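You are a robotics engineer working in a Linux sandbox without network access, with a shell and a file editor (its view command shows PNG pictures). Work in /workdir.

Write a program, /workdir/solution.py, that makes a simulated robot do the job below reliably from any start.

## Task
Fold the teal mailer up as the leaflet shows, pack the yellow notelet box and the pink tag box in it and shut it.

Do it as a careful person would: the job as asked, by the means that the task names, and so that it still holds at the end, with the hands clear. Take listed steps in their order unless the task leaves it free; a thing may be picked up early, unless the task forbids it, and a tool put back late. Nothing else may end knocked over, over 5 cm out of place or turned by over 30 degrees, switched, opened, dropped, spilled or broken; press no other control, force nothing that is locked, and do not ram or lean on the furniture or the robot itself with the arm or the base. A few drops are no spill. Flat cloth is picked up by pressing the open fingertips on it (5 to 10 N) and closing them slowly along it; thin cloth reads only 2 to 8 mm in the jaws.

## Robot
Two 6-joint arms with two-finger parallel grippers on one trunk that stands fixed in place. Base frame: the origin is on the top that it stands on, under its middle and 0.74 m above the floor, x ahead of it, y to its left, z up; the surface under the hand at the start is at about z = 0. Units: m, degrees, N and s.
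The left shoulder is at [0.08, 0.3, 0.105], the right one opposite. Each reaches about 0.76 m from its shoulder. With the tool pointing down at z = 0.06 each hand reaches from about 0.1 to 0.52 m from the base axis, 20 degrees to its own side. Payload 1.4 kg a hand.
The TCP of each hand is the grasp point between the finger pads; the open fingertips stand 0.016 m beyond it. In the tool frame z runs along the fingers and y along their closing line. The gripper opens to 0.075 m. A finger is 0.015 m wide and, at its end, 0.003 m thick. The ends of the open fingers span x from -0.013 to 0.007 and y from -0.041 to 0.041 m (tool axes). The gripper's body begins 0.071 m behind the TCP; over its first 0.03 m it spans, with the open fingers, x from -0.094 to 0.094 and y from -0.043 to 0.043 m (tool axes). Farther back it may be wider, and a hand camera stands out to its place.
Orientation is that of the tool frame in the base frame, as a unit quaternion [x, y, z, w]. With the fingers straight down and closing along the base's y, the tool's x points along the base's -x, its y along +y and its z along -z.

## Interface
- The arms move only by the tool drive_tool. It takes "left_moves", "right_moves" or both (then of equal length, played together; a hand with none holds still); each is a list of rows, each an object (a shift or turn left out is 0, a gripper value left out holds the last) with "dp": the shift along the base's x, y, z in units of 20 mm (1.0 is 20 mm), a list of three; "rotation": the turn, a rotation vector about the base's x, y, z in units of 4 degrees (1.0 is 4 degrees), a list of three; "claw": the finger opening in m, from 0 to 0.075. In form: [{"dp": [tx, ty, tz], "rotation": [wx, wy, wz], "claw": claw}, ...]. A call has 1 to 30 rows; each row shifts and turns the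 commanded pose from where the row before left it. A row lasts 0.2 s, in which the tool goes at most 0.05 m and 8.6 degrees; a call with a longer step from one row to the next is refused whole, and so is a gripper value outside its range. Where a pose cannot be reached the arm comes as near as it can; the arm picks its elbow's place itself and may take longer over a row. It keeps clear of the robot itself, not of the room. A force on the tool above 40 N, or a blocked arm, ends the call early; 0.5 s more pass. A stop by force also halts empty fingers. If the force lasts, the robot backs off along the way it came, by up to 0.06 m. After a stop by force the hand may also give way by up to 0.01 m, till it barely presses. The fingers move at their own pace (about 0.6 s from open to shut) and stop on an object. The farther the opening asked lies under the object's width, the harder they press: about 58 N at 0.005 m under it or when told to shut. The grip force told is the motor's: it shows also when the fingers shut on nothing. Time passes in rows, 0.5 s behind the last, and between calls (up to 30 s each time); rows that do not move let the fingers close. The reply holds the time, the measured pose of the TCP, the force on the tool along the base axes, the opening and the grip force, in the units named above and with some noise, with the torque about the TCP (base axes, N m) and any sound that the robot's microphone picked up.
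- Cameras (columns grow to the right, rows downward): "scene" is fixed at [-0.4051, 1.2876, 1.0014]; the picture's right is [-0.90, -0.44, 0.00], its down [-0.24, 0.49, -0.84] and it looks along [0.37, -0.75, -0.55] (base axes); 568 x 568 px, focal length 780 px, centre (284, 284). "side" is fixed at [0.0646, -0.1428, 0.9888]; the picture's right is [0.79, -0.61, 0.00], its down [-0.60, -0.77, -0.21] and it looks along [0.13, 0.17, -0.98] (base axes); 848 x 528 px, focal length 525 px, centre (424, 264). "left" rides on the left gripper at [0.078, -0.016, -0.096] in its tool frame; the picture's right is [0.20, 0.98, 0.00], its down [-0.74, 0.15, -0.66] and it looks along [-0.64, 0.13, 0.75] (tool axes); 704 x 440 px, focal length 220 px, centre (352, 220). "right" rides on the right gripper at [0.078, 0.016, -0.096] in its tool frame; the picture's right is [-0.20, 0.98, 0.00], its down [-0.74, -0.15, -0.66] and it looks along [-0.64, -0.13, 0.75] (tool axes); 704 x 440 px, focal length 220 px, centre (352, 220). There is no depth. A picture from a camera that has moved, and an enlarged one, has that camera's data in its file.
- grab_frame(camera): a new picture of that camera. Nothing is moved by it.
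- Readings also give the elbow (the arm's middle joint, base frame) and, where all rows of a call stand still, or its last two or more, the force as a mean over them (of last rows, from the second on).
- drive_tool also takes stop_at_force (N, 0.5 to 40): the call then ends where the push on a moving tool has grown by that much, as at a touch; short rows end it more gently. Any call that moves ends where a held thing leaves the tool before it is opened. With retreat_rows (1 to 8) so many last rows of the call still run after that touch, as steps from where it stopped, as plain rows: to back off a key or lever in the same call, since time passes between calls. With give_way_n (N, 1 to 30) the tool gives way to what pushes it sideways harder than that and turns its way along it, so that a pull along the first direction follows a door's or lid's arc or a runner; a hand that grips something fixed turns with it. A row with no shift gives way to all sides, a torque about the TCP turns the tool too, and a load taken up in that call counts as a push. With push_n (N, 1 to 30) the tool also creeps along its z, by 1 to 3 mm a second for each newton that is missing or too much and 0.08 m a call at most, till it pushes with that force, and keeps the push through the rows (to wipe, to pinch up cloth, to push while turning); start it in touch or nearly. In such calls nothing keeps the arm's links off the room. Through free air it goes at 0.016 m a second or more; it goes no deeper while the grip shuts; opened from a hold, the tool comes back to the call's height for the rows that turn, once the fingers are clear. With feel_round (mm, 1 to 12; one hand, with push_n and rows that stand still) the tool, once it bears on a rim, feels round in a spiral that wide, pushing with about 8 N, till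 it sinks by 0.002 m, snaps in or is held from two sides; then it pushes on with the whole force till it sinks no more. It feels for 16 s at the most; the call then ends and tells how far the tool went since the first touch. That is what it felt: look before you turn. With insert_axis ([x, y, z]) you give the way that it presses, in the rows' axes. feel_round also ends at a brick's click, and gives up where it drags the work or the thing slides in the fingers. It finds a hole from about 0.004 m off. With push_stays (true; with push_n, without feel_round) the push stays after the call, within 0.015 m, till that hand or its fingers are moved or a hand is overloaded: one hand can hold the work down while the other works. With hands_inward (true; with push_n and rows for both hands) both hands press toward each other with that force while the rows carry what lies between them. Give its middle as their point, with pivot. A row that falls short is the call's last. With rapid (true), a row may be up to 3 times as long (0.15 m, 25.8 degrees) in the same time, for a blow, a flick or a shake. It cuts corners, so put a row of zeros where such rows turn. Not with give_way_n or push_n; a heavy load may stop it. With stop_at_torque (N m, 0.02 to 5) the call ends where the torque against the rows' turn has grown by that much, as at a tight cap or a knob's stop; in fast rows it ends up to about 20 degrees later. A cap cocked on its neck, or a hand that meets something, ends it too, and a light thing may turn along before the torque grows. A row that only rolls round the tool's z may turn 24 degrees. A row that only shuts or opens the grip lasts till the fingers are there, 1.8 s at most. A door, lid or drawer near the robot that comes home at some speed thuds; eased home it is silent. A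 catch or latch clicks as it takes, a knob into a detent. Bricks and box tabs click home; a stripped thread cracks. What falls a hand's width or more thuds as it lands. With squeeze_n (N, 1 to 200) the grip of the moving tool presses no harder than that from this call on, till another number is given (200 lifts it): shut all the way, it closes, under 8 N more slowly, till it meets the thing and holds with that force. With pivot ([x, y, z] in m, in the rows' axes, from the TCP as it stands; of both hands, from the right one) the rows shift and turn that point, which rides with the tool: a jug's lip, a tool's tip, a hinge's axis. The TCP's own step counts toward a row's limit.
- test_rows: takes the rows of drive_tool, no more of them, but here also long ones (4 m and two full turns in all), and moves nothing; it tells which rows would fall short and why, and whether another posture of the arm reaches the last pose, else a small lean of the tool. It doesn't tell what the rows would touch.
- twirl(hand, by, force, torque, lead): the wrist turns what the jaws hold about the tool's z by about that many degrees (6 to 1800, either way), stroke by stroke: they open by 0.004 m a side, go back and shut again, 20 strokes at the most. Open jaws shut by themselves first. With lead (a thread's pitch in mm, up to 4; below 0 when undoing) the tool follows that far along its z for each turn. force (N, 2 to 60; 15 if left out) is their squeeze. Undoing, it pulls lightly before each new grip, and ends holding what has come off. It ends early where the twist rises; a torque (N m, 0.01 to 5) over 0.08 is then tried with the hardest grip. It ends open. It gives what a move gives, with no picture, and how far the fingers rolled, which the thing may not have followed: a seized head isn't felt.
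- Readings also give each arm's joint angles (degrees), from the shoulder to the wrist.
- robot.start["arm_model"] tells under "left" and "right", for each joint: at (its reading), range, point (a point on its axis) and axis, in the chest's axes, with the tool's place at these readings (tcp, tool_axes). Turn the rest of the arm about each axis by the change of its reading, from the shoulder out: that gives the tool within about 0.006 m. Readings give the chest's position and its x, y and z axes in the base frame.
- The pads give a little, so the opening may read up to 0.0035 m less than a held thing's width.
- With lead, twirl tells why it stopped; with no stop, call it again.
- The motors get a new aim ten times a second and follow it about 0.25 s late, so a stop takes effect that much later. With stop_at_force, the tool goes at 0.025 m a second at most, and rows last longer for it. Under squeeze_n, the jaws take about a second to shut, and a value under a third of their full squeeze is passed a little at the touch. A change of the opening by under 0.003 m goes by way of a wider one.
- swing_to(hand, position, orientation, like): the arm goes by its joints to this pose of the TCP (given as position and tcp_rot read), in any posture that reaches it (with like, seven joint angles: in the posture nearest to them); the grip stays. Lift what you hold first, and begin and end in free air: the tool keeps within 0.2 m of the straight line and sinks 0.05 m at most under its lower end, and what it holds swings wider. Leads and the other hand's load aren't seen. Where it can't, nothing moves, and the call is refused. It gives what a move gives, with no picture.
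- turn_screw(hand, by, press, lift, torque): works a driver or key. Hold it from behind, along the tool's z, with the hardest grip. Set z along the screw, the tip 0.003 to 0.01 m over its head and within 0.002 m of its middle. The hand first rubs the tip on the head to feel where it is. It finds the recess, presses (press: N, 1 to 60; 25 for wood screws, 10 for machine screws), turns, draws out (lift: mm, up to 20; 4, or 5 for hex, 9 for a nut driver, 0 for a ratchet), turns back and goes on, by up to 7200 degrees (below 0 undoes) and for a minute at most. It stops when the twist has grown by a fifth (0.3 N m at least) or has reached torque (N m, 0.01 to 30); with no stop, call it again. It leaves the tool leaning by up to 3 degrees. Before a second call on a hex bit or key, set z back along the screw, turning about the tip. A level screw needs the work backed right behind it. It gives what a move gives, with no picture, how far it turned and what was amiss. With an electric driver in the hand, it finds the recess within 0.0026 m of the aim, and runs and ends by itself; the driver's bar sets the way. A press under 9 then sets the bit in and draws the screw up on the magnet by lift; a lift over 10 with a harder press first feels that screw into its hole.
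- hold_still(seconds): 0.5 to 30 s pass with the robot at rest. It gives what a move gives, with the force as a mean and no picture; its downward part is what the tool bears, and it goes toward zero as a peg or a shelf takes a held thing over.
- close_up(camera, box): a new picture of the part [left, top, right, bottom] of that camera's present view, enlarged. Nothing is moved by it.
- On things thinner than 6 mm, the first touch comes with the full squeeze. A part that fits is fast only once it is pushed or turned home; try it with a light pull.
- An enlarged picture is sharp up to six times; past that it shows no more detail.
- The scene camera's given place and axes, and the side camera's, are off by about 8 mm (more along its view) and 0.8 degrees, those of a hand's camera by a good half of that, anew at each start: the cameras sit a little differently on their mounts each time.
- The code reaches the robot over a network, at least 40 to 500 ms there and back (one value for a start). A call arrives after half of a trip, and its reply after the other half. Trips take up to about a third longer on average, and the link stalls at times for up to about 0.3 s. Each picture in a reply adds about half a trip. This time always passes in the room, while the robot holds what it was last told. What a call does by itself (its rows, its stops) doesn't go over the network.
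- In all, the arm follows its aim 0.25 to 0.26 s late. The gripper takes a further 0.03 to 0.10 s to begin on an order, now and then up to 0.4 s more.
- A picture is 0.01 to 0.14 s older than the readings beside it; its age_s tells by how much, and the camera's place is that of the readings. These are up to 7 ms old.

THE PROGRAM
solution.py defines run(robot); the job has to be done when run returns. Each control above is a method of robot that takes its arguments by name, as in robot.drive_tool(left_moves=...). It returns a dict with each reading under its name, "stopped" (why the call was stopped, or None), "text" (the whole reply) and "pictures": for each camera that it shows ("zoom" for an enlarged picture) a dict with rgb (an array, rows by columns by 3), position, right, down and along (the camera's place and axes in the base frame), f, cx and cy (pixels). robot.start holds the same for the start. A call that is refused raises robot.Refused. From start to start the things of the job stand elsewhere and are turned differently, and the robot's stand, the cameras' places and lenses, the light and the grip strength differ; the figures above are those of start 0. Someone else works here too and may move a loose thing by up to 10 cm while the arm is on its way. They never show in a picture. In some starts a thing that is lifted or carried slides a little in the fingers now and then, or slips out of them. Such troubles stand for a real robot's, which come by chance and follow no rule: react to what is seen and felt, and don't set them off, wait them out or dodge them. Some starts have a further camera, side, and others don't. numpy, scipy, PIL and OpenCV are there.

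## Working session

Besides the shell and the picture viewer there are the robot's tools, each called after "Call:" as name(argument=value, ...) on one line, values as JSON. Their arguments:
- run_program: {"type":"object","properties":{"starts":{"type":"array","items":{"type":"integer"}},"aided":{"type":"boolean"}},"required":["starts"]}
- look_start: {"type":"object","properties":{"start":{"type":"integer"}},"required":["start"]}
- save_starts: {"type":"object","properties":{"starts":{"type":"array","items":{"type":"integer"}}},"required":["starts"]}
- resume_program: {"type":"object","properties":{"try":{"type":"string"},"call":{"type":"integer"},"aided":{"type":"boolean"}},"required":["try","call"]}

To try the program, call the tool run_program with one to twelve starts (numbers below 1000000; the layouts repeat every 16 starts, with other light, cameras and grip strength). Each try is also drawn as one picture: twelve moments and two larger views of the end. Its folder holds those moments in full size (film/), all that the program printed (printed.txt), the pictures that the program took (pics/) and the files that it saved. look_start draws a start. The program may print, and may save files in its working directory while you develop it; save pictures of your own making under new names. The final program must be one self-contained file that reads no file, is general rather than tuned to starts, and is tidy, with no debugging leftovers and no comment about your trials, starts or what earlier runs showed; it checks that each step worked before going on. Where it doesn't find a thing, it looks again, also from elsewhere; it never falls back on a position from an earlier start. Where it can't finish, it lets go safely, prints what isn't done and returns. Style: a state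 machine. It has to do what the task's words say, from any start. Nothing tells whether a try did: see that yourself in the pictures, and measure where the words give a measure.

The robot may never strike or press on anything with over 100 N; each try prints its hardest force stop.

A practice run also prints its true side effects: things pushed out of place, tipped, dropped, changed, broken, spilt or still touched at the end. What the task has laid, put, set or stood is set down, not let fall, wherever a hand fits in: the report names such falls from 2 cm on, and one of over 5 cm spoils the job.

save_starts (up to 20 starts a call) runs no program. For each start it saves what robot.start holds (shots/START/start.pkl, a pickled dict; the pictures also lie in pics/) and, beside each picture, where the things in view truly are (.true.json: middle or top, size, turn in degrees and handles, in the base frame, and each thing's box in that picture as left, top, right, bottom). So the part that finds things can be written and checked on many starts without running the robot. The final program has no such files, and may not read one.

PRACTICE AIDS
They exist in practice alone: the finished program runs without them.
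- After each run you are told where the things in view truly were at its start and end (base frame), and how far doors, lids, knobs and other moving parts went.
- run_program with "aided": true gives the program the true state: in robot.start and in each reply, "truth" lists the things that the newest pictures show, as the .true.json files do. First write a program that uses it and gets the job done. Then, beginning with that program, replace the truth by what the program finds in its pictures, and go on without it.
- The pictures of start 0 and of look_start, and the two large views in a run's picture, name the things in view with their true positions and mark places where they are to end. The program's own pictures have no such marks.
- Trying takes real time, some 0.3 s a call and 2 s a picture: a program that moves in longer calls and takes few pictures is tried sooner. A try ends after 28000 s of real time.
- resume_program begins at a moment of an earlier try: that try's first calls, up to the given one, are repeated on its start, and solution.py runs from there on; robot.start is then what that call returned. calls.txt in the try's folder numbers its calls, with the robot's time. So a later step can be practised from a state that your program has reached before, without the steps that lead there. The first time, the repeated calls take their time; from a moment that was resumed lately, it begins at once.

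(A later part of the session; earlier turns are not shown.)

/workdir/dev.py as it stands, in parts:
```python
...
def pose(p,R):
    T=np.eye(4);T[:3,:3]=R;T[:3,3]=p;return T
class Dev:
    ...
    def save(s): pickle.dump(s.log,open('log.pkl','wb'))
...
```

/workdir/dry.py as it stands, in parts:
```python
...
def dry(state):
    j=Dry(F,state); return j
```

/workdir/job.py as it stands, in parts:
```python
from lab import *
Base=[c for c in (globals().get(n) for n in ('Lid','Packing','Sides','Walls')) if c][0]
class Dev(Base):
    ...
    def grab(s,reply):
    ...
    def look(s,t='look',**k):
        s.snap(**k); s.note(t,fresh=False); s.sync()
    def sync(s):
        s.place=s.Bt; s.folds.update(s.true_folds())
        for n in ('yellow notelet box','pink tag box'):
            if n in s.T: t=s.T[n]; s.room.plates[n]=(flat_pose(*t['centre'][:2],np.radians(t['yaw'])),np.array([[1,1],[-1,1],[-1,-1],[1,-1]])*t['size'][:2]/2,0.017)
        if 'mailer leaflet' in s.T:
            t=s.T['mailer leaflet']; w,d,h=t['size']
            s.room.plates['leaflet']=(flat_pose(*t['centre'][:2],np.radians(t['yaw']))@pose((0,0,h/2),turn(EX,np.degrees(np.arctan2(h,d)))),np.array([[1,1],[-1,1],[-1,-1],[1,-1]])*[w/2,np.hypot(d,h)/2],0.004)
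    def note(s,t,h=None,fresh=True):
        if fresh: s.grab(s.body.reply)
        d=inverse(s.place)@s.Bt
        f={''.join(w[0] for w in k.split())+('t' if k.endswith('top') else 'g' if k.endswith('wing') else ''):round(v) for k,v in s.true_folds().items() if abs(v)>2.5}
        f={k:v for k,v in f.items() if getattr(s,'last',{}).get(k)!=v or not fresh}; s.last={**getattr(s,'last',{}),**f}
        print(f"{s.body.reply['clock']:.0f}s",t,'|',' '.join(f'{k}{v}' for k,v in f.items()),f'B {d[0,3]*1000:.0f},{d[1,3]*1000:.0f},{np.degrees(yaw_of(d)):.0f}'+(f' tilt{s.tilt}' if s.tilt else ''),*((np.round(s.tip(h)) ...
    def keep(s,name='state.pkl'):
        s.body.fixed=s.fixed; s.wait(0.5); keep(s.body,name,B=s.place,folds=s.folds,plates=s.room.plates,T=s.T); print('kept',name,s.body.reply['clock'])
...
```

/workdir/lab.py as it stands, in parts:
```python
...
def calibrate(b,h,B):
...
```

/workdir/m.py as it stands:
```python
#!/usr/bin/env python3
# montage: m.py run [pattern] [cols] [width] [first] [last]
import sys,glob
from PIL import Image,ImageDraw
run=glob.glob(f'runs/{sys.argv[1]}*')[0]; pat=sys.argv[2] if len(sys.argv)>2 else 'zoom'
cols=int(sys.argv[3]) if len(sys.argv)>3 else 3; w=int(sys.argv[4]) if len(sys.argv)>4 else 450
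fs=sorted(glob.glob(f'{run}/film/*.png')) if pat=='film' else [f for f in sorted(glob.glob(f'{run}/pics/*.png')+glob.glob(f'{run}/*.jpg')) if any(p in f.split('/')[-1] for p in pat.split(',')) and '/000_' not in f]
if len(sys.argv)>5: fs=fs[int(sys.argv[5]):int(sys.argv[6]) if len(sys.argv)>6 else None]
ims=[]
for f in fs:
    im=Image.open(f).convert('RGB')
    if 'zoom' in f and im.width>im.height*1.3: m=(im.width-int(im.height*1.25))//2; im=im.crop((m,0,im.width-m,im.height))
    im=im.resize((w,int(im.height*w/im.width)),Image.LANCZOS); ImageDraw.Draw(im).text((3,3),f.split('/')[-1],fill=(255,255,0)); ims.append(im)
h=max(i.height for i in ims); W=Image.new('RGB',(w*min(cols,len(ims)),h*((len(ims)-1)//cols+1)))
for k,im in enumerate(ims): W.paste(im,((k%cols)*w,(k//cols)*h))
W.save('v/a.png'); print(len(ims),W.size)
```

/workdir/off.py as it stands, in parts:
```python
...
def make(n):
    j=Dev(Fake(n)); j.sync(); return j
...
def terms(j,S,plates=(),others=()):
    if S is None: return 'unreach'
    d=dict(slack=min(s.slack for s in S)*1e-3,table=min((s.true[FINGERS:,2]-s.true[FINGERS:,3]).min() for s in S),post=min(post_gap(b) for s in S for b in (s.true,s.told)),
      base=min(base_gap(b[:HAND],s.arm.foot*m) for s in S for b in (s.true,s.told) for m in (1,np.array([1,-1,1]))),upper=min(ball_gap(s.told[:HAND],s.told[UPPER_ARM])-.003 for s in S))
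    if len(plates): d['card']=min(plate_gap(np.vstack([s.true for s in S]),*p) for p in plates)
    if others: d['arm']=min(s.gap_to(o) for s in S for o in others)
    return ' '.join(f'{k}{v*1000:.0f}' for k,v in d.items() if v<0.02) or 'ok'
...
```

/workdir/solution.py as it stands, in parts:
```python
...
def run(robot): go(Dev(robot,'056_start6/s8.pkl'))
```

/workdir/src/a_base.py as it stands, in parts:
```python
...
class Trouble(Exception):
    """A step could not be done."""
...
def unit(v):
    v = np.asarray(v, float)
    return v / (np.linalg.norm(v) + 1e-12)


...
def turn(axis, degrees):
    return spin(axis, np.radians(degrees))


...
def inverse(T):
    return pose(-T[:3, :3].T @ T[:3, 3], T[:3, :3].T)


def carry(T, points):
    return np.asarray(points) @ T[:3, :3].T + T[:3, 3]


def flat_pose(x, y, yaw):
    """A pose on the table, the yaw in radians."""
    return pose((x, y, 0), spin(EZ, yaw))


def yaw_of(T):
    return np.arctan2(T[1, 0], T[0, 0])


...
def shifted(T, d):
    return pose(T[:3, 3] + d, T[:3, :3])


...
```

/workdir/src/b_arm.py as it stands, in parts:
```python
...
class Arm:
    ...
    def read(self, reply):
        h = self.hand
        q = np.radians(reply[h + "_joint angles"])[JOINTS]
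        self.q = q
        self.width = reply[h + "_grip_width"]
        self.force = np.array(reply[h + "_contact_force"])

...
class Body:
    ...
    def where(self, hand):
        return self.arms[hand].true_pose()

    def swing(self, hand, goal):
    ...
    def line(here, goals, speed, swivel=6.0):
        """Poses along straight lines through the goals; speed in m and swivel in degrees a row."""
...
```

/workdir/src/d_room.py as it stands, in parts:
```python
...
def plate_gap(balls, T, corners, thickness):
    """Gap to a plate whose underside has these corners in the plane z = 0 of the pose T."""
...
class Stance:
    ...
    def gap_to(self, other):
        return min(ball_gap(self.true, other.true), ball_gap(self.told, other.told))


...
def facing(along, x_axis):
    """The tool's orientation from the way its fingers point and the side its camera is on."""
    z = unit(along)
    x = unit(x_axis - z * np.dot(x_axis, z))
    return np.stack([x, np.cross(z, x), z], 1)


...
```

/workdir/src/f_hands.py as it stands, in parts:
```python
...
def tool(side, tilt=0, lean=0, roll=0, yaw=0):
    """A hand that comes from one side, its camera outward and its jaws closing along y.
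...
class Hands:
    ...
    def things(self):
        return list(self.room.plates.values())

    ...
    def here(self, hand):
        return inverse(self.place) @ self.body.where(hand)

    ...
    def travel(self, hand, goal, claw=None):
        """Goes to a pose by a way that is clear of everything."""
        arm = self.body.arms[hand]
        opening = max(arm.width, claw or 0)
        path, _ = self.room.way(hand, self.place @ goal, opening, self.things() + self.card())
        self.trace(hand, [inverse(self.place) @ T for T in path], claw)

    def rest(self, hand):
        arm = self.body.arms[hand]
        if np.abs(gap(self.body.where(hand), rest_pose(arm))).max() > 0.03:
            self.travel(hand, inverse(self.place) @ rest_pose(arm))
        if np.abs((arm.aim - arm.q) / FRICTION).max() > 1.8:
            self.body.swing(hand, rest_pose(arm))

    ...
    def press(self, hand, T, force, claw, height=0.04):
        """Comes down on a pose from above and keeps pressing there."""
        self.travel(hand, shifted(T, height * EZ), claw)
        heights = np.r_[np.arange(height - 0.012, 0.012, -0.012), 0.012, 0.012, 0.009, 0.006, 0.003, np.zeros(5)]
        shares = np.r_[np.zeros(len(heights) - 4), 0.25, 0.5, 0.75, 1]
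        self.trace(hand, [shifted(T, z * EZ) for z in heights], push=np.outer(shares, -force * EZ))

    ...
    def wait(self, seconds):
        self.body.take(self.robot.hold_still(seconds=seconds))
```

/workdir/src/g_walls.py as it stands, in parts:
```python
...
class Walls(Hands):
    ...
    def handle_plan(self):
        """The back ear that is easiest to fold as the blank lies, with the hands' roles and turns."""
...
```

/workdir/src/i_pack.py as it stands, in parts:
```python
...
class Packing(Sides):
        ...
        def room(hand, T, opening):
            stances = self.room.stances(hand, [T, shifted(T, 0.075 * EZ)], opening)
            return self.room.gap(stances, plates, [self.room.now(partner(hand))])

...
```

View /workdir/v/A.png

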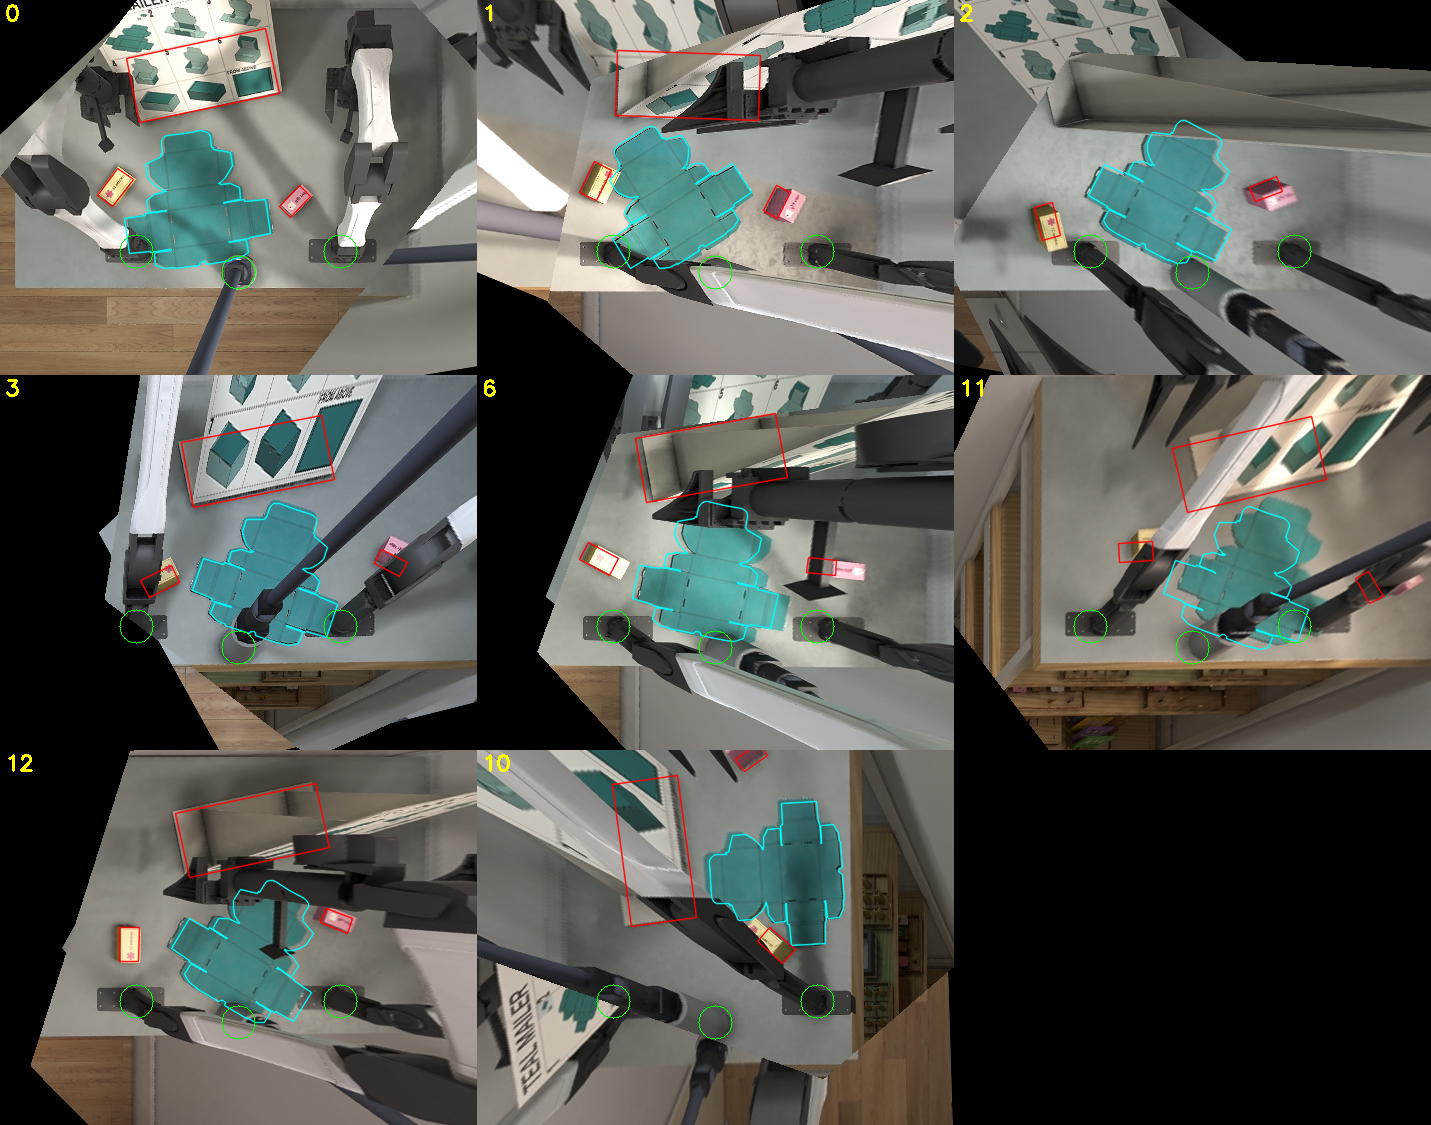

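View /workdir/v/B.png

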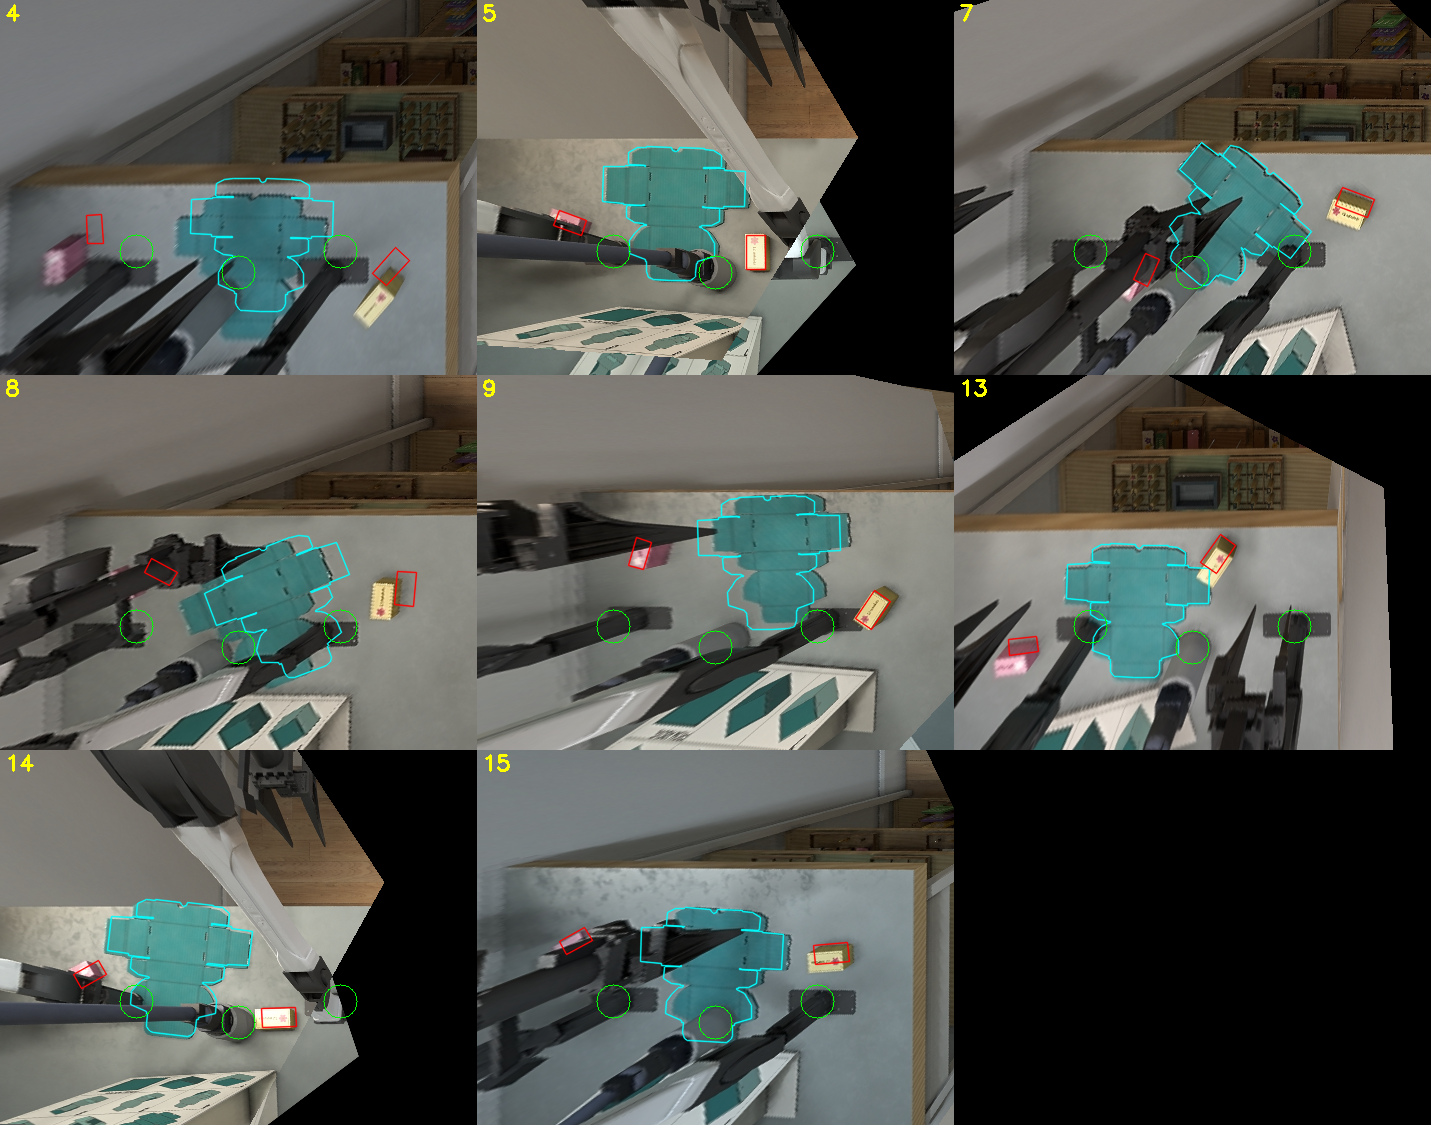

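```bash
cd /workdir; cat > src/k_shove.py <<'EOF'


# ---------------------------------------------------------------- sliding the flat blank

MIDDLE = np.array([0, 0.054, 0])             # its centre of weight
OUTLINE = np.array([np.r_[a + share * (b - a), 0] for panel in PANELS.values()
                    for a, b in zip(panel.corners, np.roll(panel.corners, -1, 0)) for share in (0, 0.5)])
SQUEEZE, SCRAPE = 3.5, 2.5                   # N with which the fingertips bear on the edges and on the table


def facing_nooks():
    """Pairs of inside corners that face each other: where a fingertip sits (mm) and the way it comes from."""
    rear, fore, waist, neck = (143, 63, 9, 10), (143, -63, 9, -10), (97, 118, 17, 6), (84, 223, 11, 9)
    notch = 0, -110, 0, -16
    pairs = [(rear, fore), (waist, waist), (waist, fore), (neck, fore), (neck, waist), (waist, notch), (rear, notch)]
    return [np.array([a, b]) * [[side, 1] * 2, [-side, 1] * 2] for pair in pairs for a, b in {pair, pair[::-1]}
            for side in SIDES]


def slide_path(start, goal, swivel):
    """Places from one to another; the blank's middle is there early, while it still turns by the swivel (radians)."""
    first, last = carry(start, MIDDLE), carry(goal, MIDDLE)
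    shifts, turns = np.linalg.norm(last - first) / 0.025, abs(swivel) / 0.16
    count = int(max(shifts, turns)) + 1
    return [flat_pose(*(first + min(1, k / (int(shifts) + 1)) * (last - first))[:2], yaw_of(start) + k / count * swivel)
            @ pose(-MIDDLE) for k in range(count + 1)]


class Shoving(Lid):
    """Takes the flat blank between a fingertip of each hand and slides it over the table."""

    def blank_gap(self, places, plates):
        balls = np.vstack([np.c_[carry(place, OUTLINE), np.zeros(len(OUTLINE))] for place in places])
        return min([ROOMY] + [plate_gap(balls, *plate) for plate in plates])

    def on_table(self, points):
        return np.all((self.table[0] <= points[..., :2]) & (points[..., :2] <= self.table[1]))

    def nook_options(self, hand, nook, other, places):
        """For each way to hold the hand: its pose in the nook, and its stances as far as it can go along."""
        out = unit(np.r_[nook[:2] - other[:2], 0])
        options = []
        for roll in (90, -90):
            for tilt in (12, 0, 22):
                T = at(np.r_[nook[:2], 0], tool(1, tilt, 0, roll, np.degrees(np.arctan2(out[1], out[0]))))
                first = self.stances(hand, [shifted(T, np.r_[nook[2:], z] * MM) for z in (40, 0)], place=places[0])
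                if self.room.gap(first, self.things()) < 0.006:
                    continue
                stances = []
                for place in places:
                    stance = self.stances(hand, [T], 0, -SQUEEZE * out, place)
                    if not self.on_table((place @ T)[:3, 3]) or self.room.gap(stance, self.things()) < 0.008:
                        break
                    stances += stance
                options.append((T, stances))
                if len(stances) in (0, len(places)):
                    break
        return options

    def shove_plan(self, goal):
        """The nooks and hand poses that take the blank farthest toward the goal, and the places it passes."""
        swivel = yaw_of(inverse(self.place) @ goal)
        best = 0, None
        for swivel in [swivel] + [swivel - np.sign(swivel) * 2 * np.pi] * int(abs(swivel) > 2.2):
            places = slide_path(self.place, goal, swivel)
            clear = min(0.008, self.blank_gap(places[:1], self.things()) - 0.002)
            free = [self.blank_gap([place], self.things()) > clear for place in places] + [False]
            for nooks in facing_nooks():
                if (self.place[:3, :2] @ unit(nooks[0, :2] - nooks[1, :2]))[1] < 0.2:
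                    continue
                lefts = self.nook_options("left", nooks[0], nooks[1], places[:free.index(False)])
                rights = self.nook_options("right", nooks[1], nooks[0], places[:free.index(False)]) if lefts else []
                for (left, these), (right, those) in [(a, b) for a in lefts for b in rights]:
                    gaps = [a.gap_to(b) for a, b in zip(these, those)] + [0]
                    count = next(k for k, apart in enumerate(gaps) if apart < 0.015)
                    if count > 1:
                        merit = count / len(places) - abs(swivel) / 30 + min(ROOMY, *gaps[:count])
                        best = max(best, (merit + 1, (nooks, (left, right), places[:count])), key=lambda b: b[0])
        if best[1] is None:
            raise Trouble("the hands find no hold on the flat mailer")
        return best[1]

    def shove(self, goal):
        nooks, seats, places = self.shove_plan(goal)
        self.note(f"room {nooks[:, :2].tolist()} {len(places)} to {np.round(places[-1][:2, 3], 3).tolist()} {np.degrees(yaw_of(places[-1])):.0f}")
        ways = np.c_[nooks[:, 2:], (0, 0)] * MM
        inward = np.outer((-1, 1), unit(np.r_[nooks[0, :2] - nooks[1, :2], 0]))
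        for hand, seat, way in zip(HANDS, seats, ways):
            self.press(hand, shifted(seat, way - 0.001 * EZ), SCRAPE, 0.0, 0.035)
        moves = [inverse(self.place) @ place for place in self.body.line(places[0], places[1:], 0.009, 3.2)]
        paths, pushes = {}, {}
        for hand, seat, way, push in zip(HANDS, seats, ways, SQUEEZE * inward):
            poses = [shifted(seat, share * way) for share in (0.7, 0.4, 0.2, 0, 0, 0)] + [M @ seat for M in moves]
            forces = np.vstack([np.outer((0, 0.2, 0.4, 0.7, 1, 1), push), [M[:3, :3] @ push for M in moves]])
            going = np.gradient([T[:3, 3] for T in poses], axis=0)
            going /= np.linalg.norm(going, axis=1, keepdims=True) + 0.001
            paths[hand], pushes[hand] = poses, forces + SCRAPE * (0.5 * going - EZ)
        self.run(paths, pushes=pushes, still=1)
        self.place = places[-1]
        self.note("shoved", "left")
        self.run({hand: [self.here(hand)] * 2 + [shifted(self.here(hand), 0.4 * way + z * EZ) for z in (0.002, 0.012, 0.03, 0.05)]
                  for hand, way in zip(HANDS, ways)})
EOF
sed -i "s/for n in ('Lid','Packing','Sides','Walls')/for n in ('Shoving','Lid')/" job.py
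cat > d2.py <<'EOF'
from off import *
import time
for n in [int(a) for a in sys.argv[1:]]:
    j=make(n); t=time.time()
    P=np.vstack([carry(j.place,OUTLINE)[:,:2],[[0,-.4],[0.1,.4]]]+[carry(T,np.c_[c,0*c[:,0]])[:,:2] for T,c,_ in j.things()])
    j.table=P.min(0),P.max(0)
    for b in BOXES: j.room.plates.pop(b,None)
    for x in np.arange(.18,.09,-.01):
        goal=flat_pose(x,0,-np.pi/2)
        if j.blank_gap([goal],j.things())>.012: break
    print(n,'x',round(x,2),'table',np.round(j.table[1][0],2),end=' ')
    for k in range(6):
        g=gap(j.place,goal)
        if np.linalg.norm(g[:3])<.02 and abs(g[5])<.15: break
        try: nooks,seats,places=j.shove_plan(goal)
        except Trouble as e: print(e,end=''); break
        j.place=places[-1]; print('|',nooks[:,:2].tolist(),np.round(j.place[:2,3]*1000).astype(int),round(np.degrees(yaw_of(j.place))),end=' ')
    t1=time.time()-t; p=j.handle_plan(); print('handle',round(p[0]*1000),p[1],round(t1))
EOF
python3 d2.py 0 1 2 3 4 5 6 7 > /tmp/a.txt & python3 d2.py 8 9 10 11 12 13 14 15 > /tmp/b.txt; wait; cat /tmp/a.txt /tmp/b.txt
```

```text
0 x 0.18 table 0.72 | [[-97, 118], [97, 118]] [180   0] -90 handle 20 ('left', -1, 90) 0
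1 x 0.15 table 0.65 | [[-97, 118], [97, 118]] [150   0] -90 handle 20 ('left', -1, 90) 0
2 x 0.18 table 0.45 | [[-97, 118], [97, 118]] [180   0] -90 handle 20 ('left', -1, 90) 0
3 x 0.13 table 0.68 | [[-97, 118], [97, 118]] [130   0] -90 handle 20 ('left', -1, 90) 0
4 x 0.18 table 0.28 | [[143, -63], [-84, 223]] [180 -68] 80 | [[143, 63], [-143, -63]] [234 -56] 53 | [[97, 118], [-143, -63]] [265 -44] 35 | [[84, 223], [-143, -63]] [250 -52] 17 the hands find no hold on the flat mailerhandle -39 ('right', -1, 90) 4
5 x 0.18 table 0.37 | [[143, -63], [-97, 118]] [244  53] 170 | [[0, -110], [-97, 118]] [203  44] -145 | [[-143, -63], [143, 63]] [180   0] -90 handle 20 ('left', -1, 90) 3
6 x 0.16 table 0.69 | [[-97, 118], [97, 118]] [160   0] -90 handle 20 ('left', -1, 90) 0
7 x 0.18 table 0.38 | [[97, 118], [0, -110]] [208 -48] -28 | [[-97, 118], [97, 118]] [180   0] -90 handle 20 ('left', -1, 90) 2
8 x 0.18 table 0.33 the hands find no hold on the flat mailerhandle -39 ('right', 1, 90) 1
9 x 0.18 table 0.45 | [[143, 63], [0, -110]] [218 -52] -17 | [[-97, 118], [143, -63]] [180   0] -90 handle 20 ('left', -1, 90) 3
10 x 0.1 table 0.82 | [[-97, 118], [0, -110]] [ 385 -231] -10 the hands find no hold on the flat mailerhandle -99 ('left', -1, 90) 1
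11 x 0.1 table 0.68 | [[-97, 118], [97, 118]] [100   0] -90 handle 20 ('left', -1, 90) 0
12 x 0.15 table 0.7 | [[-143, -63], [143, 63]] [150   0] -90 handle 20 ('left', -1, 90) 0
13 x 0.18 table 0.33 | [[0, -110], [-143, 63]] [233  21] 44 | [[97, 118], [0, -110]] [233 -54] -1 | [[-97, 118], [0, -110]] [190 -31] -54 | [[-143, 63], [143, -63]] [180   0] -90 handle 20 ('left', -1, 90) 3
14 x 0.18 table 0.36 | [[143, -63], [-143, 63]] [257  49] 155 | [[0, -110], [-97, 118]] [202  43] -143 | [[-143, -63], [143, 63]] [180   0] -90 handle 20 ('left', -1, 90) 3
15 x 0.18 table 0.34 | [[97, 118], [-143, -63]] [241 -54] 7 | [[84, 223], [-143, -63]] [232 -54] -2 | [[-97, 118], [0, -110]] [190 -31] -55 | [[-143, 63], [143, -63]] [180   0] -90 handle 20 ('left', -1, 90) 3
```

```bash
cd /workdir; python3 - <<'EOF'
s=open('src/k_shove.py').read()
a=s.index("    def shove_plan"); b=s.index("    def shove(")
s=s[:a]+'''    def best_hold(self, places):
        """The nooks and hand poses that take the blank farthest along these places: how far, and their least gap."""
        clear = min(0.008, self.blank_gap(places[:1], self.things()) - 0.002)
        places = places[:([self.blank_gap([place], self.things()) > clear for place in places] + [False]).index(False)]
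        holds = [(0, 0, None, None)]
        for nooks in facing_nooks():
            if (self.place[:3, :2] @ unit(nooks[0, :2] - nooks[1, :2]))[1] < 0.2:
                continue
            lefts = self.nook_options("left", nooks[0], nooks[1], places)
            rights = self.nook_options("right", nooks[1], nooks[0], places) if lefts else []
            for (left, these), (right, those) in [(a, b) for a in lefts for b in rights]:
                gaps = [a.gap_to(b) for a, b in zip(these, those)] + [0]
                count = next(k for k, apart in enumerate(gaps) if apart < 0.015)
                holds.append((count, min(gaps[:count], default=0), nooks, (left, right)))
        return max(holds, key=lambda hold: hold[:2])

    def shove_plan(self, goal):
        """The hold and the way that leave the least to do. Where the table is narrow, it turns nearer the robot."""
        swivel = yaw_of(inverse(self.place) @ goal)
        swivels = [swivel] + [swivel - np.sign(swivel) * 2 * np.pi] * int(abs(swivel) > 2.2)
        plans = []
        for nearer in (0, 0.04, 0.08):
            for swivel in swivels:
                places = slide_path(self.place, shifted(goal, -nearer * EX), swivel)
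                count, _, nooks, seats = self.best_hold(places)
                if count > 1:
                    plans.append((remoteness(places[count - 1], goal), nooks, seats, places[:count]))
            if any(plan[0] < max(0.1, remoteness(self.place, goal) - 1.2) for plan in plans):
                break
        if not plans:
            raise Trouble("the hands find no hold on the flat mailer")
        return min(plans, key=lambda plan: plan[0])[1:]

'''+s[b:]
s=s.replace('''class Shoving(Lid):''','''def remoteness(place, goal):
    """The turn between two places in radians, and as much for each 0.25 m between them."""
    return abs(yaw_of(inverse(place) @ goal)) + 4 * np.linalg.norm(carry(place, MIDDLE) - carry(goal, MIDDLE))


class Shoving(Lid):''')
open('src/k_shove.py','w').write(s)
s=open('d2.py').read()
s=s.replace("np.arange(.18,.09,-.01)","np.arange(min(.18,j.table[1][0]-.125),.09,-.01)").replace("j.table=P.min(0),P.max(0)","j.table=P.min(0),P.max(0)+.008")
open('d2.py','w').write(s)
EOF
python3 d2.py 4 5 7 8 > /tmp/a.txt & python3 d2.py 9 13 14 15 > /tmp/b.txt; wait; cat /tmp/a.txt /tmp/b.txt
```

```text
4 x 0.16 table 0.28 | [[143, -63], [-84, 223]] [176 -62] 80 | [[143, 63], [-143, -63]] [211 -39] 44 | [[97, 118], [-143, -63]] [237 -48] 26 | [[97, 118], [0, -110]] [164 -53] -10 | [[-97, 118], [0, -110]] [148 -48] -27 | [[-97, 118], [143, -63]] [159   0] -90 handle 20 ('left', -1, 90) 12
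5 x 0.18 table 0.38 | [[0, -110], [-143, 63]] [218  52] -163 | [[-143, -63], [97, 118]] [180   0] -90 handle 20 ('left', -1, 90) 2
7 x 0.18 table 0.39 | [[97, 118], [0, -110]] [208 -48] -28 | [[-97, 118], [143, -63]] [180   0] -90 handle 20 ('left', -1, 90) 2
8 x 0.18 table 0.34 the hands find no hold on the flat mailerhandle -39 ('right', 1, 90) 3
9 x 0.18 table 0.45 | [[143, 63], [0, -110]] [218 -52] -17 | [[-84, 223], [143, -63]] [180   0] -90 handle 20 ('left', -1, 90) 3
13 x 0.18 table 0.34 | [[0, -110], [-143, 63]] [233  21] 44 | [[97, 118], [0, -110]] [169 -48] -28 | [[-97, 118], [143, -63]] [180   0] -90 handle 20 ('left', -1, 90) 4
14 x 0.18 table 0.37 | [[143, -63], [-143, 63]] [249  52] 163 | [[0, -110], [-97, 118]] [202  43] -143 | [[-143, -63], [143, 63]] [180   0] -90 handle 20 ('left', -1, 90) 4
15 x 0.18 table 0.34 | [[97, 118], [-143, -63]] [241 -54] 7 | [[97, 118], [0, -110]] [169 -48] -28 | [[-97, 118], [143, -63]] [180   0] -90 handle 20 ('left', -1, 90) 4
```

```bash
cd /workdir; python3 - <<'EOF'
s=open('src/k_shove.py').read()
s=s.replace("""    pairs = [(rear, fore), (waist, waist), (waist, fore), (neck, fore), (neck, waist), (waist, notch), (rear, notch)]
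""","""    pairs = [(rear, fore), (waist, waist), (waist, fore), (neck, fore), (neck, waist), (waist, notch), (rear, notch),
             (fore, fore), (rear, rear)]
""")
open('src/k_shove.py','w').write(s)
EOF
python3 d2.py 4 5 7 8 > /tmp/a.txt & python3 d2.py 9 13 14 15 > /tmp/b.txt; wait; cat /tmp/a.txt /tmp/b.txt
cat > solution.py <<'EOF'
import sys; sys.path.insert(0,'/workdir')
from job import *
def go(j):
  j.look(half=.3)
  P=np.vstack([carry(j.place,OUTLINE)[:,:2],[[0,-.4],[0.1,.4]]]); j.table=P.min(0),P.max(0)+.008
  goal=flat_pose(.18,0,-np.pi/2)
  for k in range(5):
    if remoteness(j.place,goal)<.2: break
    j.shove(goal); j.look(half=.3)
def run(robot): go(Dev(robot,'020_start15/state.pkl'))
EOF
python3 - <<'EOF'
from dry import *
import solution
j=dry('020_start15/state.pkl'); k=make(15); j.room.plates=k.room.plates; print(j.place[:2,3]); solution.go(j)
EOF
```

```text
4 x 0.16 table 0.28 | [[143, -63], [-143, -63]] [175 -41] 71 | [[143, 63], [0, -110]] [133 -54] -1 | [[97, 118], [0, -110]] [144 -53] -10 the hands find no hold on the flat mailerhandle -32 ('left', 1, -90) 10
5 x 0.18 table 0.38 | [[0, -110], [-143, 63]] [218  52] -163 | [[-143, -63], [97, 118]] [180   0] -90 handle 20 ('left', -1, 90) 2
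7 x 0.18 table 0.39 | [[97, 118], [0, -110]] [208 -48] -28 | [[-97, 118], [143, -63]] [180   0] -90 handle 20 ('left', -1, 90) 2
8 x 0.18 table 0.34 | [[143, -63], [-143, -63]] [178   0] 146 | [[0, -110], [-97, 118]] [169  48] -152 | [[-143, -63], [97, 118]] [180   0] -90 handle 20 ('left', -1, 90) 5
9 x 0.18 table 0.45 | [[143, 63], [0, -110]] [218 -52] -17 | [[-84, 223], [143, -63]] [180   0] -90 handle 20 ('left', -1, 90) 3
13 x 0.18 table 0.34 | [[0, -110], [-143, 63]] [233  21] 44 | [[97, 118], [0, -110]] [169 -48] -28 | [[-97, 118], [143, -63]] [180   0] -90 handle 20 ('left', -1, 90) 5
14 x 0.18 table 0.37 | [[143, -63], [-143, 63]] [249  52] 163 | [[0, -110], [-97, 118]] [202  43] -143 | [[-143, -63], [143, 63]] [180   0] -90 handle 20 ('left', -1, 90) 4
15 x 0.18 table 0.34 | [[97, 118], [-143, -63]] [241 -54] 7 | [[97, 118], [0, -110]] [169 -48] -28 | [[-97, 118], [143, -63]] [180   0] -90 handle 20 ('left', -1, 90) 4
[0.2 0. ]
room [[97, 118], [-143, -63]] 10 to [0.241, -0.054] 7
room [[97, 118], [0, -110]] 5 to [0.169, -0.048] -28
   shove/go right 6 base=8@2
room [[-97, 118], [143, -63]] 8 to [0.18, 0.0] -90
   shove/go right 6 base=7@2
```

Call:
resume_program(try="020_start15", call=39, aided=true)

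```text
refused: try: one of 055_start6, 056_start6, 057_start6, 058_start6, 059_start6, 060_start6, 061_start6, 062_start6, 063_start6, 064_start6, 065_start6, 066_start6
```

```bash
cd /workdir; cat > d3.py <<'EOF'
from off import *
def perch(arm,az,r,z,tilt,roll,lean=0):
    s=-np.sign(arm.foot[1]); Z=turn(EZ,s*az)
    return pose(arm.foot+Z@EX*r+z*EZ,Z@turn(EY,-tilt)@turn(EX,s*lean)@turn(EZ,s*roll)@facing(-EZ,-EX))
if __name__=='__main__':
  J=[make(n) for n in (0,3,10,11,5,7)]
  for n,j in enumerate([make(n) for n in range(16)]): print(n,[np.round(j.body.where(h)[:3,3],2).tolist() for h in HANDS],[round(j.body.arms[h].width,3) for h in HANDS],list(j.fixed))
  for P in [(60,.21,.15,15,0),(60,.19,.17,25,30),(50,.19,.15,15,40),(50,.19,.2,30,80),(10,.19,.19,30,0),(0,.17,.16,15,-90),(-10,.17,.15,10,-100),(0,.17,.15,10,90),(80,.2,.15,15,60),(20,.18,.16,20,70)]:
    out=[]
    for j in J:
        for h in HANDS:
            arm=j.body.arms[h]; S=j.room.stances(h,[perch(arm,*P)],0.0); out.append(round(j.room.gap(S,j.things())*1000))
    T=perch(J[0].body.arms['left'],*P)@J[0].body.arms['left'].mount
    print(P,out,terms(j,S),np.round(T[:3,3],2))
EOF
python3 d3.py
```

```text
0 [[0.39, 0.29, 0.12], [0.4, -0.29, 0.12]] [0.075, 0.075] ['scene', 'side']
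1 [[0.4, 0.29, 0.11], [0.4, -0.29, 0.12]] [0.075, 0.075] ['scene', 'side']
2 [[0.09, 0.64, 0.11], [0.4, -0.29, 0.12]] [0.075, 0.075] ['scene', 'side']
3 [[0.4, 0.29, 0.11], [0.19, -0.63, 0.12]] [0.075, 0.075] ['scene', 'side']
4 [[0.27, 0.47, 0.12], [0.4, -0.29, 0.12]] [0.075, 0.075] ['scene', 'side']
5 [[0.07, 0.57, 0.1], [0.4, -0.3, 0.12]] [0.075, 0.075] ['scene', 'side']
6 [[0.4, 0.29, 0.11], [0.4, -0.29, 0.12]] [0.075, 0.075] ['scene', 'side']
7 [[0.4, 0.29, 0.11], [0.4, -0.29, 0.12]] [0.075, 0.075] ['scene', 'side']
8 [[0.4, 0.29, 0.11], [0.4, -0.29, 0.12]] [0.075, 0.075] ['scene', 'side']
9 [[0.4, 0.29, 0.11], [0.4, -0.29, 0.12]] [0.075, 0.075] ['scene', 'side']
10 [[0.4, 0.29, 0.11], [0.4, -0.29, 0.12]] [0.075, 0.075] ['scene', 'side']
11 [[0.4, 0.29, 0.11], [0.4, -0.29, 0.12]] [0.075, 0.075] ['scene', 'side']
12 [[0.4, 0.29, 0.11], [0.4, -0.29, 0.12]] [0.075, 0.075] ['scene', 'side']
13 [[0.4, 0.29, 0.11], [0.4, -0.29, 0.12]] [0.075, 0.075] ['scene', 'side']
14 [[0.07, 0.66, 0.11], [0.4, -0.29, 0.12]] [0.075, 0.075] ['scene', 'side']
15 [[0.25, 0.49, 0.11], [0.4, -0.29, 0.12]] [0.075, 0.075] ['scene', 'side']
(60, 0.21, 0.15, 15, 0) [50, 49, 49, 49, 50, 50, 50, 49, 49, 49, 48, 49] slack19 [0.1 0.2 0.2]
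(60, 0.19, 0.17, 25, 30) [44, 43, 44, 44, 44, 44, 45, 43, 43, 44, 43, 43] ok [0.1 0.2 0.2]
(50, 0.19, 0.15, 15, 40) [48, 48, 48, 47, 47, 47, 48, 48, 48, 48, 48, 48] slack17 [0.1 0.2 0.2]
(50, 0.19, 0.2, 30, 80) [48, 48, 48, 47, 47, 47, 48, 48, 48, 47, 48, 47] slack17 [0.2 0.3 0.3]
(10, 0.19, 0.19, 30, 0) [46, 46, 46, 46, 4, 47, 46, 45, 46, 46, 45, 46] ok [0.1 0.3 0.2]
(0, 0.17, 0.16, 15, -90) [29, 29, 29, 29, 29, 29, 29, 29, 29, 29, 29, 29] slack11 [0.2 0.2 0.3]
(-10, 0.17, 0.15, 10, -100) [24, 24, 24, 23, 20, 23, 24, 24, 24, 24, 24, 24] slack9 [0.2 0.3 0.2]
(0, 0.17, 0.15, 10, 90) [26, 26, 26, 25, 25, 25, 26, 26, 26, 25, 26, 25] slack9 [0.2 0.4 0.2]
(80, 0.2, 0.15, 15, 60) [49, 49, 49, 49, 49, 49, 49, 49, 49, 49, 49, 49] slack17 [0.1 0.2 0.2]
(20, 0.18, 0.16, 20, 70) [46, 46, 46, 46, 39, 46, 46, 46, 46, 46, 46, 46] slack16 [0.2 0.3 0.2]
```

```bash
cd /workdir; cat >> job.py <<'EOF'
    def rec(s,cam,tag=''):
        r=s.robot.grab_frame(camera=cam); s.grab(r); s.nrec=getattr(s,'nrec',0)+1
        pickle.dump(dict(cam=cam,tag=tag,picture=r['pictures'][cam],arms={h:a.__dict__ for h,a in s.body.arms.items()},T={k:s.T[k] for k in s.T},seen=s.seen,B=s.Bt,place=s.place,folds=s.folds),open(f'rec{s.nrec:03d}.pkl','wb'))
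        return r['pictures'][cam]
EOF
cat > solution.py <<'EOF'
import sys; sys.path.insert(0,'/workdir')
from job import *
def perch(arm,az,r,z,tilt,roll):
    s=-np.sign(arm.foot[1]); Z=turn(EZ,s*az)
    return pose(arm.foot+Z@EX*r+z*EZ,Z@turn(EY,-tilt)@turn(EZ,s*roll)@facing(-EZ,-EX))
SURVEY=[(0,.17,.17,22,0),(-10,.17,.15,10,-100),(20,.18,.16,20,70),(75,.2,.15,15,30)]
def survey(j):
  for h in HANDS: j.body.swing(h,perch(j.body.arms[h],*SURVEY[0]))
  for h in HANDS:
    for P in SURVEY:
      j.travel(h,inverse(j.place)@perch(j.body.arms[h],*P),0.0); j.wait(.5); j.rec(h,'survey')
    j.rest(h)
def go(j):
  j.look(half=.3)
  P=np.vstack([carry(j.place,OUTLINE)[:,:2],[[0,-.4],[0.1,.4]]]); j.table=P.min(0),P.max(0)+.008
  goal=flat_pose(.18,0,-np.pi/2)
  for k in range(5):
    if remoteness(j.place,goal)<.2: break
    j.shove(goal); j.look(half=.3)
def run(robot):
  j=Dev(robot); j.sync(); survey(j)
  for h in HANDS: calibrate(j.body,h,j.place); j.rest(h)
  j.keep('s0.pkl'); go(j); j.keep('s1.pkl')
EOF
```

```text
(no output)
```

Call:
run_program(starts=[31], aided=true)

```text
start 31: the program crashed; ended at 166 s after 79 calls; force stops 1, the hardest at 40 N; side effects: order box front is still touched; order box left dust is still touched; order box left back ear is still touched; picture: runs/067_start31/film.png
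truly, at the start (base frame, m): teal mailer middle [0.217, 0.009, 0.002], turned 87.0 degrees; yellow notelet box middle [0.201, -0.343, 0.009], turned 94.0 degrees; teal mailer inside top [0.213, 0.009, 0.003], turned 87.0 degrees; pink tag box middle [0.238, 0.41, 0.009], turned -61.0 degrees; teal mailer left front ear middle [0.295, -0.105, 0.002], turned to -0.0 degrees (shut 90.0, open 0.0); teal mailer left inner wall middle [0.207, -0.172, 0.002], turned to 0.0 degrees (shut 90.0, open 0.0); teal mailer left wall top middle [0.209, -0.14, 0.002], turned to 0.0 degrees (shut 90.0, open 0.0); teal mailer left outer wall middle [0.21, -0.108, 0.002], turned to -0.0 degrees (shut 90.0, open 0.0); teal mailer right inner wall middle [0.228, 0.191, 0.002], turned to 0.0 degrees (shut 90.0, open 0.0); teal mailer front wall middle [0.302, 0.004, 0.002], turned to 0.0 degrees (shut 90.0, open 0.0); teal mailer right wall top middle [0.226, 0.159, 0.002], turned to 0.0 degrees (shut 90.0, open 0.0); teal mailer left back ear middle [0.127, -0.096, 0.002], turned to 0.0 degrees (shut 90.0, open 0.0); teal mailer right outer wall middle [0.224, 0.126, 0.002], turned to -0.0 degrees (shut 90.0, open 0.0); teal mailer right front ear middle [0.308, 0.114, 0.002], turned to -0.0 degrees (shut 90.0, open 0.0); teal mailer right back ear middle [0.14, 0.124, 0.002], turned to 0.0 degrees (shut 90.0, open 0.0); teal mailer back wall middle [0.132, 0.014, 0.002], turned to -0.0 degrees (shut 90.0, open 0.0)
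truly, at the end (base frame, m): teal mailer middle [0.214, -0.042, 0.002], turned -28.0 degrees; yellow notelet box middle [0.201, -0.343, 0.009], turned 94.0 degrees; teal mailer inside top [0.216, -0.038, 0.003], turned -28.0 degrees; pink tag box middle [0.238, 0.41, 0.009], turned -61.0 degrees; teal mailer front wall middle [0.175, -0.117, 0.002], turned to -0.0 degrees (shut 90.0, open 0.0); teal mailer left back ear middle [0.156, 0.084, 0.002], turned to 0.4 degrees (shut 90.0, open 0.0); teal mailer left lid wing middle [0.206, 0.155, 0.002], turned to 0.1 degrees (shut 90.0, open 0.0); teal mailer back wall middle [0.254, 0.034, 0.002], turned to 0.0 degrees (shut 90.0, open 0.0); teal mailer lid middle [0.293, 0.108, 0.002], turned to -0.0 degrees (shut 90.0, open 0.0); teal mailer left front ear middle [0.078, -0.065, 0.002], turned to 1.1 degrees (shut 90.0, open 0.0); teal mailer right front ear middle [0.272, -0.167, 0.002], turned to 0.1 degrees (shut 90.0, open 0.0); teal mailer left outer wall middle [0.11, 0.013, 0.002], turned to 0.0 degrees (shut 90.0, open 0.0); teal mailer left wall top middle [0.081, 0.028, 0.002], turned to 0.2 degrees (shut 90.0, open 0.0); teal mailer left inner wall middle [0.053, 0.043, 0.002], turned to 0.1 degrees (shut 90.0, open 0.0); teal mailer tuck flap middle [0.33, 0.18, 0.002], turned to 0.2 degrees (shut 90.0, open 0.0); teal mailer right outer wall middle [0.318, -0.096, 0.002], turned to 0.0 degrees (shut 90.0, open 0.0)
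truly, parts that move: teal mailer left front ear turns from 90 (shut) to 0 (open) degrees: -0 at the start, -0 to 1.2 on the way, 1.1 at the end; teal mailer left inner wall turns from 90 (shut) to 0 (open) degrees: 0 at the start, 0 to 0.1 on the way, 0.1 at the end; teal mailer left wall top turns from 90 (shut) to 0 (open) degrees: 0 at the start, 0 to 0.2 on the way, 0.2 at the end; teal mailer left outer wall turns from 90 (shut) to 0 (open) degrees: -0 at the start, -0 to 0.7 on the way, 0 at the end; teal mailer right inner wall turns from 90 (shut) to 0 (open) degrees: 0 at the start, 0 to 0 on the way, 0 at the end; teal mailer front wall turns from 90 (shut) to 0 (open) degrees: 0 at the start, 0 to 0 on the way, -0 at the end; teal mailer right wall top turns from 90 (shut) to 0 (open) degrees: 0 at the start, 0 to 0 on the way, 0 at the end; teal mailer left back ear turns from 90 (shut) to 0 (open) degrees: 0 at the start, 0 to 0.4 on the way, 0.4 at the end
left cal rms mm 0.6973617313658546 off [-0.9 -0.2  0.8 -0.3 -1.2 -0.4] [-3.2  0.   1.6] [-3.2 -1.1 -0.6]
right cal rms mm 0.8289875739985602 off [-0.1 -0.5  0.2  2.5  1.  -1.9] [ 8.5  0.7 -2.8] [-1.5 -0.2 -5.3]
kept s0.pkl 123.5
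124s look |  B 0,0,-0
124s room [[97, 118], [-143, -63]] 10 to [0.241, -0.054] 7 |  B 0,0,-0
144s shoved |  B 15,-7,5 [ 97 118   0] [0 4 0]
146s look |  B 15,-2,2
146s room [[-97, 118], [0, -110]] 8 to [0.19, -0.032] -54 |  B 0,0,-0
    166s {'stopped in row 22 (right hand)': 'the force on the tool passed its limit at 40 N (the readings are from after the stop); the commanded pose is now the measured one'}
166s stopped in row 22 (right hand): the force on the tool passed its limit at 40 N (the readings are from after the stop); the commanded pose is now the measured one |  B -40,18,-37
Traceback (most recent call last):
  File "solution.py", line 23, in run
    j.keep('s0.pkl'); go(j); j.keep('s1.pkl')
                      ~~^^^
  File "solution.py", line 19, in go
    j.shove(goal); j.look(half=.3)
    ~~~~~~~^^^^^^
  File "/workdir/src/k_shove.py", line 114, in shove
    self.run(paths, pushes=pushes, still=1)
    ~~~~~~~~^^^^^^^^^^^^^^^^^^^^^^^^^^^^^^^
  File "/workdir/src/f_hands.py", line 86, in run
    raise Trouble(why)
lab.Trouble: stopped in row 22 (right hand): the force on the tool passed its limit at 40 N (the readings are from after the stop); the commanded pose is now the measured one
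```

```bash
cd /workdir; python3 m.py 067 film 4 360 4; tail -12 runs/067*/calls.txt | cut -c1-220; ls runs/067*/pics | tr '\n' ' '
```

```text
8 (1440, 450)
68 131.7 s drive_tool
69 133.7 s drive_tool
70 136.5 s drive_tool
71 140.5 s drive_tool
72 144.5 s drive_tool
73 146.3 s drive_tool
74 146.4 s close_up
75 151.7 s drive_tool
76 154.5 s drive_tool
77 157.8 s drive_tool
78 160.6 s drive_tool
79 165.5 s drive_tool
000_left.json 000_left.png 000_right.json 000_right.png 000_scene.json 000_scene.png 000_side.json 000_side.png 006_left.json 006_left.png 010_left.json 010_left.png 015_left.json 015_left.png 018_left.json 018_left.png 023_right.json 023_right.png 027_right.json 027_right.png 032_right.json 032_right.png 036_right.json 036_right.png 040_left.json 040_left.png 043_left.json 043_left.png 046_left.json 046_left.png 048_left.json 048_left.png 051_left.json 051_left.png 053_left.json 053_left.png 056_left.json 056_left.png 058_left.json 058_left.png 062_right.json 062_right.png 064_right.json 064_right.png 068_right.json 068_right.png 070_right.json 070_right.png 073_right.json 073_right.png 075_right.json 075_right.png 078_right.json 078_right.png 080_right.json 080_right.png 084_zoom.json 084_zoom.png 095_zoom.json 095_zoom.png 
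```

View /workdir/v/a.png

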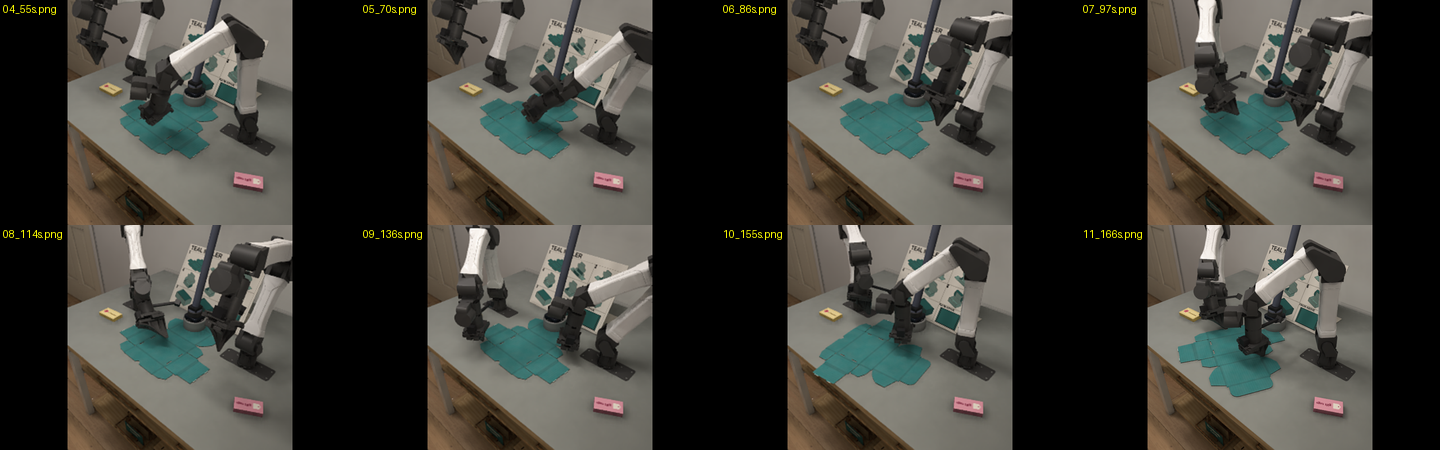

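```bash
cd /workdir; python3 - <<'EOF'
from PIL import Image
im=Image.open('runs/067_start31/film.png'); print(im.size); im.crop((0,600,1280,1000)).save('v/a.png')
EOF
grep -n "" runs/067*/printed.txt | tail -3 | cut -c1-200
```

```text
(1280, 1000)
25:  File "/workdir/src/f_hands.py", line 86, in run
26:    raise Trouble(why)
27:lab.Trouble: stopped in row 22 (right hand): the force on the tool passed its limit at 40 N (the readings are from after the stop); the commanded pose is now the measured one
```

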